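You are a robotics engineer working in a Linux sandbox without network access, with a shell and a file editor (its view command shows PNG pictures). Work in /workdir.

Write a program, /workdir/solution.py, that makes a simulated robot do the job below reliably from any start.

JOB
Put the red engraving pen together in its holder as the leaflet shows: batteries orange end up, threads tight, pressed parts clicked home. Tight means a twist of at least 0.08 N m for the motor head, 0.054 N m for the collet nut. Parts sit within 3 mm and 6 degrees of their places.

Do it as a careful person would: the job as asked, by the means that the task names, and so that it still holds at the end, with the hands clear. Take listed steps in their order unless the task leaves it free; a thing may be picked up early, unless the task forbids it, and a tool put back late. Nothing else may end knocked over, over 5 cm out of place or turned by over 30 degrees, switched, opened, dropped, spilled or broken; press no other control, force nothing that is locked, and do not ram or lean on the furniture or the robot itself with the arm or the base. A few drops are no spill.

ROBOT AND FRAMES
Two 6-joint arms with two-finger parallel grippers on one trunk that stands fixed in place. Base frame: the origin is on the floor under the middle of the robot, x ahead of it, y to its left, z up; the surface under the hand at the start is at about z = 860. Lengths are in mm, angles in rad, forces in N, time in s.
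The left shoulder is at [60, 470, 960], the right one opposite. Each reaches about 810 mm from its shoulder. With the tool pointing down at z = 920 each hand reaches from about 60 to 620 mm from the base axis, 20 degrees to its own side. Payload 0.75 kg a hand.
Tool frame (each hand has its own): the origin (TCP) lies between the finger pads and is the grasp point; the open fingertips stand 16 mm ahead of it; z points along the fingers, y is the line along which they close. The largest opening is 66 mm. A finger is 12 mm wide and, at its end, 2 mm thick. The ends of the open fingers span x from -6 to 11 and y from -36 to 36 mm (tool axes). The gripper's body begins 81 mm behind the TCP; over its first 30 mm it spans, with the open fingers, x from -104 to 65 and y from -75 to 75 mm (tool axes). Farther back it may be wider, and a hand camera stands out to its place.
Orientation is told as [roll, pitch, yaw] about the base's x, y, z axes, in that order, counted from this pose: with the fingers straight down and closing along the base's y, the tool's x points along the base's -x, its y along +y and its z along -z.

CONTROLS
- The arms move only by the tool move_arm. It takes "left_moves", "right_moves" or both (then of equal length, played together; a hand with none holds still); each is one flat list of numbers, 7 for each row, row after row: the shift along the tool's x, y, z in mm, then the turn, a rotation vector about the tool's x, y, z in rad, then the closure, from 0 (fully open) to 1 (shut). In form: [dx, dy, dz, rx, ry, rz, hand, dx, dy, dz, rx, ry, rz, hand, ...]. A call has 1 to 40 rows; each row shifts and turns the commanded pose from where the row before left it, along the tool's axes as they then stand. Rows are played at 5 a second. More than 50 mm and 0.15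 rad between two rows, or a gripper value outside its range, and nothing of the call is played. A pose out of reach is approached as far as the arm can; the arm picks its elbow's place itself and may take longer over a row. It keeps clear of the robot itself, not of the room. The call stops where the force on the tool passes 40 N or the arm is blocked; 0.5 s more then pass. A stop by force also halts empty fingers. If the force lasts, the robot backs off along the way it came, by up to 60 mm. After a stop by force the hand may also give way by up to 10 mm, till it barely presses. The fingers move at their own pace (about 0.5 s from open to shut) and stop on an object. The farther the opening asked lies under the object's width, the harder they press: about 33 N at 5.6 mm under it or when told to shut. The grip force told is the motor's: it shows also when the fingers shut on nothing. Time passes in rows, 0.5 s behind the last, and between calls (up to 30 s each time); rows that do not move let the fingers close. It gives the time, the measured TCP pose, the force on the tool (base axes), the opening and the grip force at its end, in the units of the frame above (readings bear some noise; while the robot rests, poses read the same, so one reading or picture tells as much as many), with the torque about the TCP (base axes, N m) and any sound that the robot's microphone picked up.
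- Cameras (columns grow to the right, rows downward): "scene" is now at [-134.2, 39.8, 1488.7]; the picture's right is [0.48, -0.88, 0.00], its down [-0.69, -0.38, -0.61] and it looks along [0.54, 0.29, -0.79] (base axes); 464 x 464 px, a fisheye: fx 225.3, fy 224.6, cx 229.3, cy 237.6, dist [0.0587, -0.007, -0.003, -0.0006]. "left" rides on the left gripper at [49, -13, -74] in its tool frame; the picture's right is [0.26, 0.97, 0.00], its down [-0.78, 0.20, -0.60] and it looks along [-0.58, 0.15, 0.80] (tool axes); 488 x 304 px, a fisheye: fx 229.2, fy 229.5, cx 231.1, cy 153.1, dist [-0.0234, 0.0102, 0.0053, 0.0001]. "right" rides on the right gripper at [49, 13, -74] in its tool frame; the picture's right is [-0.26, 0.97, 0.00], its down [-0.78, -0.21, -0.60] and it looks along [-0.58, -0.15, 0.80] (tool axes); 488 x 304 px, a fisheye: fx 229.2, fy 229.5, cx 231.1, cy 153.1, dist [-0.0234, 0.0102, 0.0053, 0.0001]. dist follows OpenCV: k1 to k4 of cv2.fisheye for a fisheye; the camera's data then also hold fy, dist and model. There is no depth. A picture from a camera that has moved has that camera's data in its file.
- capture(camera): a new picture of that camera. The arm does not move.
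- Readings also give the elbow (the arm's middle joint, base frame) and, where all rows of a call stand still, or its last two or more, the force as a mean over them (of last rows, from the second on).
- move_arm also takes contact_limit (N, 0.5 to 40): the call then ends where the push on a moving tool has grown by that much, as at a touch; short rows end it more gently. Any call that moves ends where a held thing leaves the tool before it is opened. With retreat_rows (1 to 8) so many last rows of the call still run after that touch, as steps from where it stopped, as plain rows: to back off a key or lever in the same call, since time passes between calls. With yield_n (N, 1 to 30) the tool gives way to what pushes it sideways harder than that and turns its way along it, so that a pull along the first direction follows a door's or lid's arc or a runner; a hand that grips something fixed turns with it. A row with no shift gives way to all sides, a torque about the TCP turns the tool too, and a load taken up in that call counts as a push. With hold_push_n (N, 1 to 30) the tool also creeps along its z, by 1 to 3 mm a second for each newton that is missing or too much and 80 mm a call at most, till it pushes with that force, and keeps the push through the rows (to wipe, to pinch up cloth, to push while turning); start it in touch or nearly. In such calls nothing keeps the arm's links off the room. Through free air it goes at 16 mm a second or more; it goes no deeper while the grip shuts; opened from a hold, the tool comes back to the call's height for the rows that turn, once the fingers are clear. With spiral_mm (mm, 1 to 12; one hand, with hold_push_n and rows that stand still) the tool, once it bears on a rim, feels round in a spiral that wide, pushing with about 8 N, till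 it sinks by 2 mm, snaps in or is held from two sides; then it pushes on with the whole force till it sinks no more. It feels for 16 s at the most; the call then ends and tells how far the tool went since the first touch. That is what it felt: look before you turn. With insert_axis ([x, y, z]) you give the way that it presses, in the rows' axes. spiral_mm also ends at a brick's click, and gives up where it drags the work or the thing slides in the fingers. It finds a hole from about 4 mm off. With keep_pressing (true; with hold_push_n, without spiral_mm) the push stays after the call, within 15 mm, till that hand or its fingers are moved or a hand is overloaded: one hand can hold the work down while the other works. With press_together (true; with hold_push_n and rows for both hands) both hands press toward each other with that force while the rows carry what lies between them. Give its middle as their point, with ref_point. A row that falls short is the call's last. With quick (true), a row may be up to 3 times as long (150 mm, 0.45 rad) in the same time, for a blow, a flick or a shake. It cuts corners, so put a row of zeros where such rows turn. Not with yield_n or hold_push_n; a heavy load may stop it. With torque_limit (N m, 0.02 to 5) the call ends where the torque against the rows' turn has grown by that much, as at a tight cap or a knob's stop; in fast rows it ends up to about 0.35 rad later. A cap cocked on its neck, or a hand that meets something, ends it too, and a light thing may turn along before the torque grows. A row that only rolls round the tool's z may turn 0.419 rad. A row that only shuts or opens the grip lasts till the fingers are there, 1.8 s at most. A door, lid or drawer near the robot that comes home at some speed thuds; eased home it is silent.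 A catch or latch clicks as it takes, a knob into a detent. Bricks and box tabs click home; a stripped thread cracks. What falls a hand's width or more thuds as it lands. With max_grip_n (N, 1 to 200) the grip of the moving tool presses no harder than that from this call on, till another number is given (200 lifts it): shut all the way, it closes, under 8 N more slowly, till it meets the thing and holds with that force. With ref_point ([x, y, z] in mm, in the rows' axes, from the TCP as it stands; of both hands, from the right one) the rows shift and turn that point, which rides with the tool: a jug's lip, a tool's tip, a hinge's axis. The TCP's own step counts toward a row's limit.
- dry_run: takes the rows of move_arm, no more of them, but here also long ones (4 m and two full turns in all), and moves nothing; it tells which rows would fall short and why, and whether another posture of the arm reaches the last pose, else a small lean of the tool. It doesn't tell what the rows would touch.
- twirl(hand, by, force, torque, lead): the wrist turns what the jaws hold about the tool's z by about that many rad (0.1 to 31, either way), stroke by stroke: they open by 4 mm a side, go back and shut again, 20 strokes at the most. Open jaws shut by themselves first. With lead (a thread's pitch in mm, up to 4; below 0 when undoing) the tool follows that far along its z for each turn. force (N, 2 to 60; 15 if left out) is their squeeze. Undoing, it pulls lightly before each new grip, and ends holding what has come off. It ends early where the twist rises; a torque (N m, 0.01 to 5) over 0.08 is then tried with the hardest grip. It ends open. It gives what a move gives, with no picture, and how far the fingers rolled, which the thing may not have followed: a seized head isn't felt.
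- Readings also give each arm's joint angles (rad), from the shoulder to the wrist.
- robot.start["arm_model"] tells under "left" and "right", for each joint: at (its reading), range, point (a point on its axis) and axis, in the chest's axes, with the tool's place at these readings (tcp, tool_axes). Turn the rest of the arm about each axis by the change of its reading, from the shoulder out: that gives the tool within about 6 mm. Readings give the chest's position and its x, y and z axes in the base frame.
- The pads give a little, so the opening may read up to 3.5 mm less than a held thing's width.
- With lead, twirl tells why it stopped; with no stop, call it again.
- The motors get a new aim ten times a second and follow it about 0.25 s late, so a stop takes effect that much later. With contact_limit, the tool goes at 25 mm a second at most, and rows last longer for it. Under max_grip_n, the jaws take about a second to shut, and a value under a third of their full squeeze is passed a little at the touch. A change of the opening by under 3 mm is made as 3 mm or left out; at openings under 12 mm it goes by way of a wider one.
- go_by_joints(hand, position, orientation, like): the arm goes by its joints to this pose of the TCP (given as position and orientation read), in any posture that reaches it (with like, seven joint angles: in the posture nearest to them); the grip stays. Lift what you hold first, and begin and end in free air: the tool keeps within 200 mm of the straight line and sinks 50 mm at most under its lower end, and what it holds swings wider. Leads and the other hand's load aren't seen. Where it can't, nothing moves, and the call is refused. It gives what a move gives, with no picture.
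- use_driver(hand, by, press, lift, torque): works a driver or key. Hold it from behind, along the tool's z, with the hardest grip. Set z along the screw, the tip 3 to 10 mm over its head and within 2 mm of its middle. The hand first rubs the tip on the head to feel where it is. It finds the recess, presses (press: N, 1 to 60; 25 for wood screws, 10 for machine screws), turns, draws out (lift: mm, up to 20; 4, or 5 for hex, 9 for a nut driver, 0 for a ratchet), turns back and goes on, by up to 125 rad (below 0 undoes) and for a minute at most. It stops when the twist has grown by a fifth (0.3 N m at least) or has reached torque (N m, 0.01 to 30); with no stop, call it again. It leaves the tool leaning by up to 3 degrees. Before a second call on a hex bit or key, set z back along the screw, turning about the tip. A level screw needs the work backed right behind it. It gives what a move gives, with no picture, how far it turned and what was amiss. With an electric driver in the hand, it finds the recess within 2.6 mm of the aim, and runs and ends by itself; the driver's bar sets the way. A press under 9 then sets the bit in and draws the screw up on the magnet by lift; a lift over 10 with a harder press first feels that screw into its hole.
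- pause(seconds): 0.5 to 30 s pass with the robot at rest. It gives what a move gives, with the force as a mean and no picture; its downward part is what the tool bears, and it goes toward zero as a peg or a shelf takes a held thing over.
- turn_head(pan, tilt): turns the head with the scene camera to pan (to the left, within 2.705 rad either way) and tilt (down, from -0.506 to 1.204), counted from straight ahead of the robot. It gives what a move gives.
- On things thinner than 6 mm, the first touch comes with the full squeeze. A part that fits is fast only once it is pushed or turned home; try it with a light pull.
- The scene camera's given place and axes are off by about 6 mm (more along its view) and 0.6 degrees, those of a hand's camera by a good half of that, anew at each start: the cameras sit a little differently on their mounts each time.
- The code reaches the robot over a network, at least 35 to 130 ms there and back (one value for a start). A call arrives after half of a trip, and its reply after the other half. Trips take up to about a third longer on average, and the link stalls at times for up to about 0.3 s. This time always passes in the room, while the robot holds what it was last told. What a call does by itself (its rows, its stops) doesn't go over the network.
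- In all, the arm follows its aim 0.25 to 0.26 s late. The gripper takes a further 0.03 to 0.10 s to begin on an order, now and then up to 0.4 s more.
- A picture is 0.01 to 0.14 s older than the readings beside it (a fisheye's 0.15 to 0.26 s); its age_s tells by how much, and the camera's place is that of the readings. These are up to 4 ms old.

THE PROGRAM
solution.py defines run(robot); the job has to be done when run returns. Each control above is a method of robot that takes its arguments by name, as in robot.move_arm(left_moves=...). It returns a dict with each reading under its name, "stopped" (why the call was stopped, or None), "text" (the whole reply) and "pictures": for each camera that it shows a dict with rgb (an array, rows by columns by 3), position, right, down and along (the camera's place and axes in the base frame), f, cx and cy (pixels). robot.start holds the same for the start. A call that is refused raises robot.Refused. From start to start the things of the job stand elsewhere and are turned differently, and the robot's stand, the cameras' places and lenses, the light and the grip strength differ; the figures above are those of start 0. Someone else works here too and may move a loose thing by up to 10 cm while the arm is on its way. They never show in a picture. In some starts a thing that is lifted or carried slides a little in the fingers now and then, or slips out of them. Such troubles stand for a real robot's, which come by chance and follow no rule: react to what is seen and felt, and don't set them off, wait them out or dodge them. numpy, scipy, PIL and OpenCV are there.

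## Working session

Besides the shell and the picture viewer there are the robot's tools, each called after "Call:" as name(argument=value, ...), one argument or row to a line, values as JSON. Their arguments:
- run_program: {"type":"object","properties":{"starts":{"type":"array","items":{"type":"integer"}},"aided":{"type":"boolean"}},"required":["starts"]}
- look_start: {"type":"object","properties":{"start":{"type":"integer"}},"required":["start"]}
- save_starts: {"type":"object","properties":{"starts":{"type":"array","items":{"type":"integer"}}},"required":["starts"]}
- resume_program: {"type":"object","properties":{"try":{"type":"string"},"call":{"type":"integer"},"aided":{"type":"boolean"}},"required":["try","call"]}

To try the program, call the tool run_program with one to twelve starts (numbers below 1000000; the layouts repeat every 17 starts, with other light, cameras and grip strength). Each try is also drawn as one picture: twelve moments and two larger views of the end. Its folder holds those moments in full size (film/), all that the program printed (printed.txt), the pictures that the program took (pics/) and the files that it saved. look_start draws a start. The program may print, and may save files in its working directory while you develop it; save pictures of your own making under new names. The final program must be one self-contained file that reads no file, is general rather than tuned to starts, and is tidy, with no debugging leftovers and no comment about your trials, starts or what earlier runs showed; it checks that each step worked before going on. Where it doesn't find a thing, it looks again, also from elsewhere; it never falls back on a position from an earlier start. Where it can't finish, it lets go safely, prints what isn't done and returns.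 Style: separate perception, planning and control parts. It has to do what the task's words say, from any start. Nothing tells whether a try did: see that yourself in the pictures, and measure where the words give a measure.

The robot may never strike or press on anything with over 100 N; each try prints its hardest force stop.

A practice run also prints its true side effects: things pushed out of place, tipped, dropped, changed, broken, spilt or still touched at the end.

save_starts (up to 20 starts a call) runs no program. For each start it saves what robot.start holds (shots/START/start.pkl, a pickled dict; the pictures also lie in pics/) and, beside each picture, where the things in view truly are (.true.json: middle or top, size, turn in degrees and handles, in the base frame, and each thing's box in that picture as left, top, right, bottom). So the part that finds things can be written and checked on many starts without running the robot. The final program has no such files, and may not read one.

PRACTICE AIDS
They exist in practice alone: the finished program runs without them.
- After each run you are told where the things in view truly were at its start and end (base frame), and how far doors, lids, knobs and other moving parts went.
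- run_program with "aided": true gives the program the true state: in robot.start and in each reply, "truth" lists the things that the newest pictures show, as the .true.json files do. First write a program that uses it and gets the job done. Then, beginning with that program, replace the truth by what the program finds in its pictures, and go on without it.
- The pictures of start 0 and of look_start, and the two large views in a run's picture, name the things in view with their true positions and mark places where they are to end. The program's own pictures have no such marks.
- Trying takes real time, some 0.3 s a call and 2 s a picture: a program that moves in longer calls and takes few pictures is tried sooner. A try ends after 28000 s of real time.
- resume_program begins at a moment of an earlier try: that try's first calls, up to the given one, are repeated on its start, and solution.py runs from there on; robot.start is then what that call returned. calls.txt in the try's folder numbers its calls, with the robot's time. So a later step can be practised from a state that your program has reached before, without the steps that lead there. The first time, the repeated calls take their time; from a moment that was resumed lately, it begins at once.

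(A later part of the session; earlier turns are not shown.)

View /workdir/tmp/a.png

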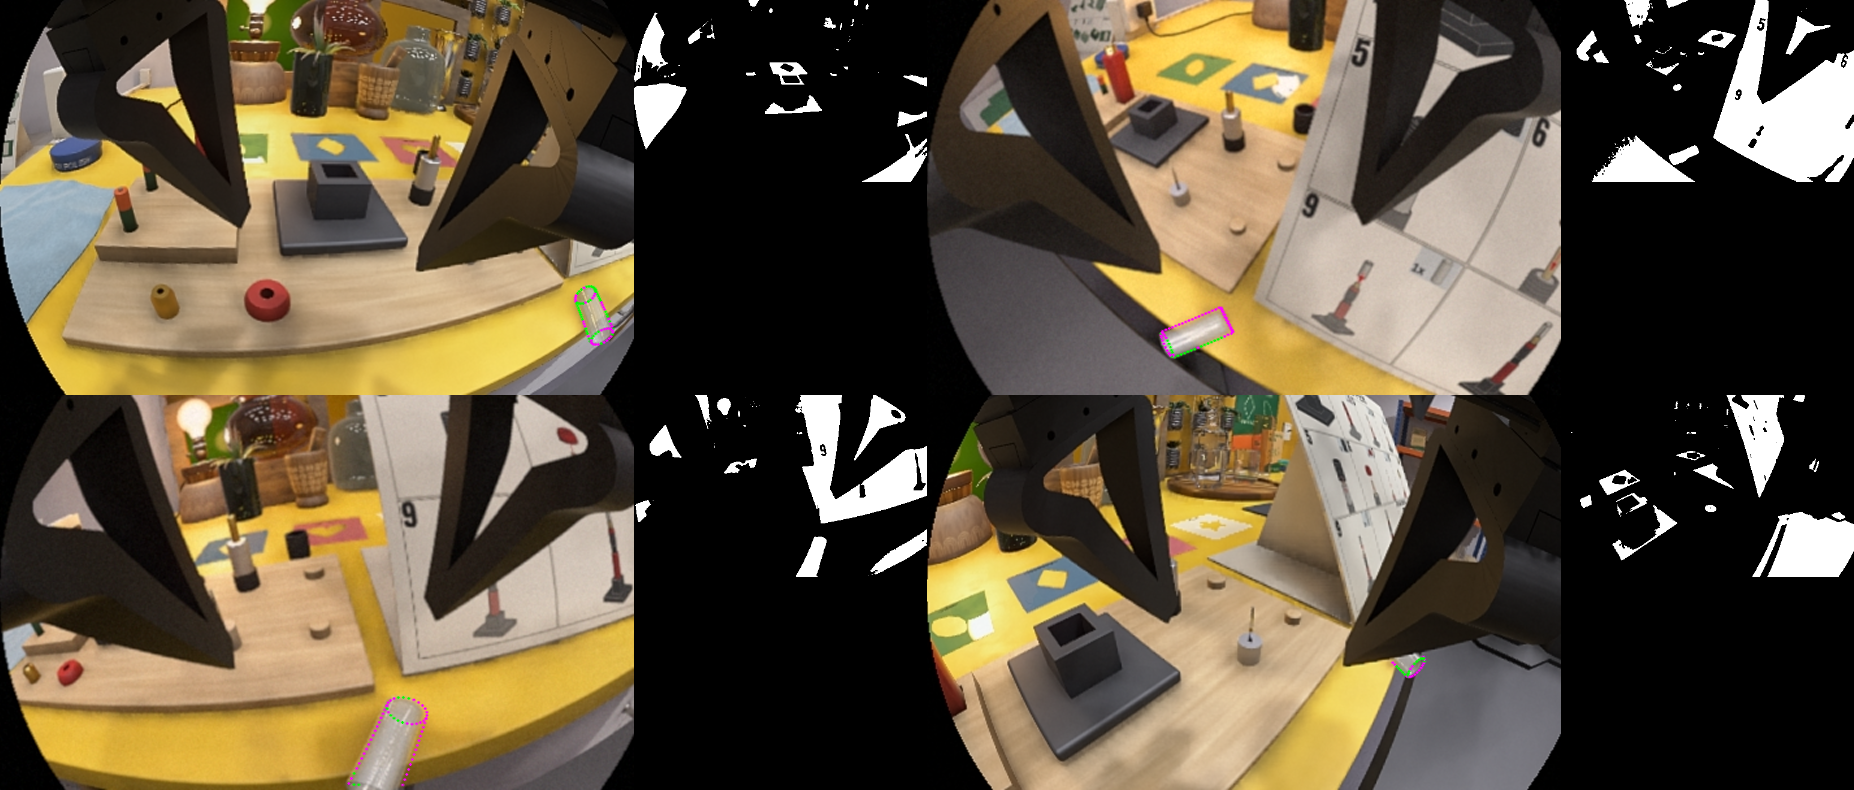

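```bash
cd /workdir && ls && wc -l dev/*.py && cat mk && cat dev/a_geom.py dev/b_model.py
```

```text
__pycache__
dev
mk
old
pics
pr
runs
shots
solution.py
start0
tmp
tools
  174 dev/a_geom.py
  267 dev/b_model.py
   36 dev/base.py
  507 dev/c_see.py
  192 dev/d_plan.py
  210 dev/e_ctrl.py
   50 dev/f_job.py
   32 dev/kin.py
  107 dev/vis.py
   12 dev/x30.py
   88 dev/xc.py
   53 dev/z_dev.py
 1728 total
#!/bin/sh
# mk [experiment] : build solution.py
cd /workdir/dev
if [ -n "$1" ]; then cat a_geom.py b_model.py c_see.py d_plan.py e_ctrl.py f_job.py z_dev.py xc.py $1.py > ../solution.py
else cat a_geom.py b_model.py c_see.py d_plan.py e_ctrl.py f_job.py g_run.py > ../solution.py; fi
python -m py_compile ../solution.py
"""Puts the red engraving pen together in its holder.

Perception fits edge models of the parts to the camera pictures and learns from them how far the arms'
readings are off.  Planning chooses hands, grips and paths that are in reach and clear.  Control moves
the soft arms in closed loop.  The job at the end strings the leaflet's steps together and checks each.
Lengths are in mm, angles in rad, and poses are 4 x 4 matrices in the base frame unless said otherwise.
"""
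import itertools

import cv2
import numpy as np
from scipy.spatial import ConvexHull
from scipy.spatial.transform import Rotation

# ======================================================================================================
# Geometry
# ======================================================================================================

DEG = np.pi / 180
UP = np.array([0., 0., 1.])
FINGERS_DOWN = np.diag([-1., 1., -1.])


class Trouble(Exception):
    """A step did not work out."""


def norm(v):
    return np.linalg.norm(v, axis=-1)


def unit(v):
    return v / (norm(v)[..., None] + 1e-12)


def wrap(angle):
    return (angle + np.pi) % (2 * np.pi) - np.pi


def rot(vector):
    return cv2.Rodrigues(np.asarray(vector, float))[0]


def rot_x(a):
    return rot([a, 0, 0])


def rot_y(a):
    return rot([0, a, 0])


def rot_z(a):
    return rot([0, 0, a])


def rotvec(R):
    return Rotation.from_matrix(R).as_rotvec()


def swing(a, b):
    """The shortest rotation vector that takes direction a to direction b."""
    axis = np.cross(a, b)
    return unit(axis) * np.arctan2(norm(axis), a @ b)


def pose(p=(0, 0, 0), R=np.eye(3)):
    T = np.eye(4)
    T[:3, :3], T[:3, 3] = R, p
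    return T


def inverse(T):
    return np.linalg.inv(T)


def apply(T, points):
    return np.asarray(points, float) @ T[:3, :3].T + T[:3, 3]


def shifted(T, by):
    return pose(T[:3, 3] + by, T[:3, :3])


def nudged(T, twist, about=None):
    """T shifted by twist[:3] and turned by twist[3:] about its own origin or the given point."""
    centre = T[:3, 3] if about is None else about
    R = rot(twist[3:])
    return pose(centre + R @ (T[:3, 3] - centre) + twist[:3], R @ T[:3, :3])


def twist_between(A, B):
    return np.r_[B[:3, 3] - A[:3, 3], rotvec(B[:3, :3] @ A[:3, :3].T)]


def lever(offset):
    """Turns a twist about one point into the same twist about a point that lies this far from it."""
    M = np.eye(6)
    M[:3, 3:] = np.cross(offset, np.eye(3))
    return M


def both(R):
    """Applies a rotation to both halves of a twist."""
    return np.kron(np.eye(2), R)


def leaning(azimuth, tilt):
    """Tool axes with the fingers leaning from straight down toward the azimuth, the camera below them."""
    return rot_z(azimuth) @ rot_y(-tilt) @ FINGERS_DOWN


def heading(v):
    return np.arctan2(v[1], v[0])


class Linkage:
    """Kinematics of one arm.  Joints: waist, shoulder, elbow, forearm roll, wrist pitch, tool turn."""
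    UPPER, CRANK, FORE, HAND = 305.85, 0.196, 300., 199.7
    FLANGE = np.array([[0., 0., 1.], [0., 1., 0.], [-1., 0., 0.]])
    LOW = np.array([-3.05, -1.81, 0.04, -3.05, -1.83, -3.05])
    HIGH = np.array([3.05, 1.22, 3.10, 3.05, 2.19, 3.05])

    def __init__(self, side, shoulder):
        self.shoulder = shoulder
        self.mirror = 1 if side == 'right' else -1
        self.signs = np.array([self.mirror, 1, 1, self.mirror, 1, self.mirror])

    def from_reading(self, angles):
        return np.delete(angles, 2) * self.signs

    def to_reading(self, q):
        return np.insert(q * self.signs, 2, 0.)

    def chain(self, q):
        """The tool's pose, and a point on each joint's axis with that axis."""
        waist = rot_z(q[0])
        elbow = self.shoulder + waist @ rot_y(q[1] + self.CRANK)[:, 2] * self.UPPER
        fore = waist @ rot_y(q[1] + q[2] - np.pi / 2)
        wrist = elbow + fore[:, 0] * self.FORE
        rolled = fore @ rot_x(q[3])
        R = rolled @ rot_y(q[4]) @ rot_x(q[5]) @ self.FLANGE
        points = np.array([self.shoulder, self.shoulder, elbow, wrist, wrist, wrist])
        axes = np.array([UP, waist[:, 1], waist[:, 1], fore[:, 0], rolled[:, 1], R[:, 2]])
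        return pose(wrist + R[:, 2] * self.HAND, R), points, axes

    def forward(self, q):
        return self.chain(q)[0]

    def jacobian(self, q):
        T, points, axes = self.chain(q)
        return np.vstack([np.cross(axes, T[:3, 3] - points).T, axes.T])

    def slack(self, T):
        """How much farther the arm could stretch at this pose."""
        return self.UPPER + self.FORE - norm(T[:3, 3] - T[:3, 2] * self.HAND - self.shoulder)

    def solve(self, T, near=np.zeros(6)):
        """The joint angles for a pose, with the wrist as near to the given angles as can be, or None."""
        w = T[:3, 3] - T[:3, 2] * self.HAND - self.shoulder
        d = norm(w)
        if not 100 < d < self.UPPER + self.FORE:
            return None
        upper = np.arccos((self.UPPER ** 2 + d * d - self.FORE ** 2) / (2 * self.UPPER * d))
        fore = np.arccos((self.FORE ** 2 + d * d - self.UPPER ** 2) / (2 * self.FORE * d))
        slope = np.arccos(w[2] / d)
        arm = [heading(w), slope - upper - self.CRANK, upper + fore + self.CRANK]
        M = (rot_z(arm[0]) @ rot_y(slope + fore - np.pi / 2)).T @ T[:3, :3] @ self.FLANGE.T
        pitch = np.arccos(np.clip(M[0, 0], -1, 1))
        options = [np.array(arm + [np.arctan2(s * M[1, 0], -s * M[2, 0]), s * pitch,
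                                   np.arctan2(s * M[0, 1], s * M[0, 2])]) for s in (1, -1)]
        options = [q for q in options if (q > self.LOW).all() and (q < self.HIGH).all()]
        return min(options, key=lambda q: abs(q[3] - near[3]), default=None)


# ======================================================================================================
# Models of the things
# ======================================================================================================

def stations(length, spacing):
    """Evenly spread fractions of a line, as a column."""
    n = max(2, int(round(length / spacing)))
    return ((np.arange(n) + .5) / n)[:, None]


class Hull:
    """A convex solid that hides things and is in the way.  `lines` pair the corners whose edges show."""

    def __init__(self, corners, lines=()):
        self.corners, self.lines = np.array(corners, float), lines
        self.planes = np.unique(ConvexHull(self.corners).equations.round(6), axis=0)

    def edges(self, eye):
        lines = [(self.corners[i], self.corners[j] - self.corners[i]) for i, j in self.lines]
        return [(start + line * stations(norm(line), 15), unit(line) + 0 * stations(norm(line), 15), 1.)
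                for start, line in lines]

    def hides(self, points, eye, grow):
        height = points @ self.planes[:, :3].T + self.planes[:, 3] - grow
        rate = (eye - points) @ self.planes[:, :3].T + 1e-9
        crossing = -height / rate
        return (np.where(rate < 0, crossing, 0).max(1).clip(0) < np.where(rate > 0, crossing, 1).min(1).clip(None, 1))

    def distance(self, points):
        return (points @ self.planes[:, :3].T + self.planes[:, 3]).max(1)

    def surface(self, spacing):
        """Points over the solid's skin, for clearance checks."""
        hull = ConvexHull(self.corners)
        points = [self.corners]
        for a, b, c in self.corners[hull.simplices]:
            n = int(max(norm(a - b), norm(b - c), norm(c - a)) / spacing) + 1
            points.append([a + (b - a) * i / n + (c - a) * j / n for i in range(n + 1) for j in range(n + 1 - i)])
        points = np.vstack(points)
        return points[np.sort(np.unique(np.round(points / spacing * 1.5), axis=0, return_index=True)[1])]


class Box(Hull):
    """A box whose edges may be rounded; a rounded edge shows only where it bounds the outline."""

    def __init__(self, low, high, fillet=0., spacing=5., trust=1., foot=1.):
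        super().__init__(list(itertools.product(*zip(low, high))))
        self.low, self.high = np.array(low, float), np.array(high, float)
        self.fillet, self.spacing, self.trust, self.foot = fillet, spacing, trust, foot

    def edges(self, eye):
        found = []
        for a, i, j in itertools.product(range(3) if self.trust else (), (-1, 1), (-1, 1)):
            b, c = (a + 1) % 3, (a + 2) % 3
            start, along = self.low.copy(), np.eye(3)[a]
            start[b] = self.high[b] if i > 0 else self.low[b]
            start[c] = self.high[c] if j > 0 else self.low[c]
            trust = self.trust * (self.foot if a != 2 and start[2] == self.low[2] else 1)
            view = eye - start
            faces = int(view[b] * i > 0) + int(view[c] * j > 0)
            if not trust or faces == 0 or (faces == 2 and self.fillet):
                continue
            out = unit(np.array([-view[c], view[b]]))
            start[[b, c]] += self.fillet * (out * np.sign(out @ [i, j]) - [i, j])
            length = self.high[a] - self.low[a] - 2 * self.fillet
            points = start + along * (self.fillet + length * stations(length, self.spacing))
            found.append((points, np.tile(along, (len(points), 1)), trust))
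        return found

    def hides(self, points, eye, grow):
        return super().hides(points, eye, grow - 0.45 * self.fillet * (grow < 0))

    def distance(self, points):
        beyond = np.maximum(self.low - points, points - self.high)
        return norm(beyond.clip(0)) + beyond.max(1).clip(None, 0)


class Round:
    """A turned solid about an upright axis: bands (z0, r0, z1, r1), and rims (z, r) that show as circles."""

    def __init__(self, bands, rims, at=(0, 0, 0), spacing=2.5, trust=1., clear=False):
        self.bands, self.rims, self.at = bands, rims, np.array(at, float)
        self.spacing, self.trust, self.clear = spacing, trust, clear

    def edges(self, eye):
        eye = eye - self.at
        found = []
        for z0, r0, z1, r1 in self.bands:
            grazing = (r0 + (r1 - r0) / (z1 - z0) * (eye[2] - z0)) / (norm(eye[:2]) + 1e-9)
            for a in heading(eye) + np.arccos(grazing) * np.array([-1, 1]) if abs(grazing) < 1 else ():
                start = np.array([r0 * np.cos(a), r0 * np.sin(a), z0])
                line = np.array([r1 * np.cos(a), r1 * np.sin(a), z1]) - start
                points = self.at + start + line * stations(norm(line), self.spacing)
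                found.append((points, np.tile(unit(line), (len(points), 1)), self.trust))
        for z, r in self.rims:
            a = heading(eye) + 2 * np.pi * stations(2 * np.pi * max(r, 3), self.spacing)[:, 0]
            points = self.at + np.c_[r * np.cos(a), r * np.sin(a), z + 0 * a]
            found.append((points, np.c_[-np.sin(a), np.cos(a), 0 * a], self.trust * .5))
        return found

    def hides(self, points, eye, grow):
        sight, points = eye - points + 1e-9, points - self.at
        hidden = np.zeros(len(points), bool)
        for z0, r0, z1, r1 in () if self.clear else self.bands:
            ends = (np.array([[z0 - grow], [z1 + grow]]) - points[:, 2]) / sight[:, 2]
            first, last = ends.min(0).clip(0), ends.max(0).clip(None, 1)
            taper = (r1 - r0) / (z1 - z0)
            radius, widening = r0 + grow + taper * (points[:, 2] - z0), taper * sight[:, 2]
            a = (sight[:, :2] ** 2).sum(1) - widening ** 2
            b = (points[:, :2] * sight[:, :2]).sum(1) - radius * widening
            c = (points[:, :2] ** 2).sum(1) - radius ** 2
            t = np.array([first, last, np.clip(-b / a.clip(1e-9), first, last)])
            hidden |= (last > first) & (((a * t + 2 * b) * t + c).min(0) < 0)
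        return hidden

    def distance(self, points):
        points = points - self.at
        radius, z = norm(points[:, :2]), points[:, 2]
        beyond = np.array([[radius - max(r0, r1), np.maximum(z0 - z, z - z1)] for z0, r0, z1, r1 in self.bands])
        return (np.linalg.norm(beyond.clip(0), axis=1) + beyond.max(1).clip(None, 0)).min(0)

    def surface(self, spacing):
        a = np.arange(8) * np.pi / 4
        return self.at + np.vstack([np.c_[r * np.cos(a), r * np.sin(a), z + 0 * a] for z0, r0, z1, r1 in self.bands
                                    for z, r in np.linspace([z0, r0], [z1, r1], int((z1 - z0) / spacing) + 2)])


class Squashed:
    """A round solid that is pressed to an oval along its y."""

    def __init__(self, shape, share):
        self.shape, self.scale = shape, np.array([1, share, 1])

    def edges(self, eye):
        return [(points * self.scale, unit(tangents * self.scale), trust)
                for points, tangents, trust in self.shape.edges(eye / self.scale)]

    def hides(self, points, eye, grow):
        return self.shape.hides(points / self.scale, eye / self.scale, grow)

    def distance(self, points):
        return self.shape.distance(points / self.scale)


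class Body:
    """A rigid thing.  `place` is its pose in the frame of what carries it: a hand, a body or nothing."""

    def __init__(self, name, shapes, place=np.eye(4), carrier=None):
        self.name, self.shapes, self.place, self.carrier = name, shapes, place, carrier

    @property
    def pose(self):
        return self.place if self.carrier is None else self.carrier.pose @ self.place

    def put(self, T, carrier):
        self.place = T if carrier is None else inverse(carrier.pose) @ T
        self.carrier = carrier

    def rides_on(self, other):
        return self is other or self.carrier is other or (isinstance(self.carrier, Body) and self.carrier.rides_on(other))

    def point(self, height):
        return apply(self.pose, UP * height)

    def distance(self, points):
        local = apply(inverse(self.pose), points)
        return np.min([shape.distance(local) for shape in self.shapes], 0)


TABLE_Z = 860.
BOARD_TOP = 9.

# The board's frame lies on the table under its middle; each part's frame lies in the middle of its foot.
BOARD = [Box((-89, -177.2, 0), (89, 177.2, BOARD_TOP), spacing=12, trust=.3),
         Box((-26.5, 72, BOARD_TOP), (69, 171.5, 22.7), spacing=8, trust=.5, foot=.5),
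         Round([(0, 7.95, 16, 7.95)], [(0, 7.95), (16, 7.95)], at=(-39.9, -91.7, BOARD_TOP), spacing=4),
         Round([(0, 8.8, 7.8, 8.8)], [(0, 8.8), (7.8, 8.8)], at=(45, -152.7, BOARD_TOP), spacing=5, trust=.5),
         Round([(0, 6.6, 7.8, 6.6)], [(0, 6.6), (7.8, 6.6)], at=(-40, -152.5, BOARD_TOP), spacing=5, trust=.5)]
HOLDER = [Box((-44.5, -44.5, 0), (44.5, 44.5, 12), fillet=2, foot=.3),
          Box((-18.85, -18.85, 12), (18.85, 18.85, 41.9), spacing=4, foot=.5),
          Box((-11.35, -11.35, 41.85), (11.35, 11.35, 41.9), spacing=4, foot=0)]
HOLDER_AT = (20, 0, BOARD_TOP)
LEAFLET = [Hull([(x, y, z) for x, z in ((-97, 0), (38, 265), (97, 0)) for y in (-210, 210)],
                [(0, 1), (0, 2), (1, 3), (2, 3), (1, 5)])]
BACKDROP = [Box((250, -900, 0), (600, 600, 450), trust=0)]


# Shades are the log of a colour over the board's: its green, then its red and its blue less the green.
WOOD, YELLOW, BLACK, GLASS = (0, 0, 0), (.13, .02, -.67), (-1.25, -.04, .15), (.1, -.14, .2)
RED, ORANGE, GREEN = (-1.05, .78, .08), (-.73, .54, -.28), (-1.1, -.2, -.2)
STEEL, BRASS = (-.36, 0, .07), (-.62, .17, -.7)


class Part(Body):
    """A part of the pen: its model, its shades at some heights, and its place on the board if it has one."""
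    CELL = [Round([(0, 5.05, 42.8, 5.05)], [(0, 5.05), (30.8, 5.05), (42.8, 5.05)])], {20: GREEN, 8: GREEN, 37: ORANGE}
    KINDS = {
        'barrel': ([Box((-10.8, -10.8, 0), (10.8, 10.8, 86), fillet=2.5, spacing=3),
                    Round([(86, 8.05, 95.8, 8.05)], [(95.8, 8.05), (95.8, 6.3)], spacing=2)],
                   {48: RED, 5: RED}, (48.15, 93.8, 9)),
        'first battery': (*CELL, (48.3, 148.8, 9)),
        'second battery': (*CELL, (-6.6, 148.8, 9)),
        'motor head': ([Round([(0, 11.4, 16, 11.4), (16, 9.45, 43, 9.45), (43, 3.5, 66, 3.5)],
                              [(0, 11.4), (16, 9.45), (43, 9.1), (66, 3.5)], spacing=2)],
                       {32: STEEL, 8: BLACK, 55: BRASS}, (45, -91.9, 9)),
        'sleeve': ([Round([(0, 12.9, 28, 12.9)], [(0, 12.7), (0, 9.8), (28, 12.7), (28, 9.8)])], {14: BLACK}, None),
        'nose ring': ([Round([(0, 12.7, 5, 12.7), (5, 12.7, 9, 10.45)], [(0, 12.7), (9, 10.45), (9, 3.65)], spacing=2)],
                      {3: RED}, (-59.7, 55, 9)),
        'burr': ([Round([(0, 1.17, 38, 1.17)], [], spacing=1.5)], {25: STEEL}, (-39.9, -91.7, 14)),
        'collet nut': ([Round([(0, 6.9, 12, 6.9), (12, 6.9, 15.5, 5)], [(0, 6.9), (15.5, 5)], spacing=1.5)],
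                       {7: BRASS}, (-63.5, 112, 9)),
        'cap': ([Round([(0, 10, 46, 10)], [(0, 10), (46, 9.3)], clear=True)], {23: GLASS, 10: GLASS, 36: GLASS}, None),
    }

    def __init__(self, name):
        self.whole, self.shades, self.home = self.KINDS[name]
        super().__init__(name, self.whole)
        self.skin = np.vstack([shape.surface(8) for shape in self.whole])
        self.radius, _, self.length = self.skin.max(0)
        self.shade = next(iter(self.shades.values()))

    def reversed(self, T):
        """The pose in which the part's ends have changed places."""
        return T @ pose(UP * self.length, rot_x(np.pi))

    def stances(self):
        """For standing and for lying: the height of the part's middle, and its poses with that above the origin."""
        square = isinstance(self.whole[0], Box)
        standing = [pose(R=rot_z(a * DEG)) for a in range(0, 90, 15 if square else 90)]
        lying = [pose(UP * self.radius, rot_z(a * DEG) @ rot_y(np.pi / 2)) @ pose(-UP * self.length / 2)
                 for a in range(0, 360, 12)]
        return [(self.length / 2, standing)] + [(self.radius, lying)] * bool(self.length > 1.5 * self.radius)


class Gripper:
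    """The shape of a hand in its tool frame."""
    TIP = np.array([3.8, 0, 15.4])
    FINGER = Hull([(-.7, 0, 15.4), (8.3, 0, 15.4), (-.7, 2.6, 15.4), (8.9, 2.6, 15.4), (-26, 7, -52), (19, 6.5, -48),
                   (20, 26, -39), (-22, 26, -39)])
    KNUCKLE = Box((-29, 7, -72), (29, 32, -42), trust=0)
    # Edges of one finger that its own camera sees: start, end, number of samples, least contrast.
    OUTLINE = [((-.71, .05, 15.37), (8.25, .1, 15.44), 4, 8), ((-.71, .05, 15.37), (-20.13, 5.43, -38.35), 14, 8),
               ((9.33, 3.13, 13.55), (19.22, 23.86, -35.07), 14, 8), ((2.62, 2.08, -1.93), (-14.41, 6.6, -50.12), 10, 1.5),
               ((2.62, 2.08, -1.93), (9.74, 5.56, -37.92), 10, 1.5)]

    def __init__(self, mount):
        x, y, z = mount[:3, 3]
        self.frame = [Box((-32, -76, -103), (24, 76, -70), trust=0), Box((-107, -25, -137), (-30, 25, -85), trust=0),
                      Box((-38, -32, -225), (32, 32, -100), trust=0)]
        self.camera = Box((20, y - 13, z - 22), (x + 19, y + 13, z + 8), trust=0)
        self.frame_skin = np.vstack([box.surface(22) for box in self.frame] + [self.camera.surface(14)])
        self.finger_skin = np.vstack([self.FINGER.surface(6), self.KNUCKLE.surface(16)])

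    @staticmethod
    def jaws(width):
        """Frames of the two fingers; the second is mirrored."""
        return [pose((0, side * width / 2, 0), np.diag([1., side, 1.])) for side in (1, -1)]

    def solids(self, T, width, camera=True):
        """The hand's solids with their poses."""
        return ([(shape, T @ jaw) for jaw in self.jaws(width) for shape in (self.FINGER, self.KNUCKLE)]
                + [(shape, T) for shape in self.frame + [self.camera] * camera])

    def fingers_skin(self, width):
        return np.vstack([apply(jaw, self.finger_skin) for jaw in self.jaws(width)])
```

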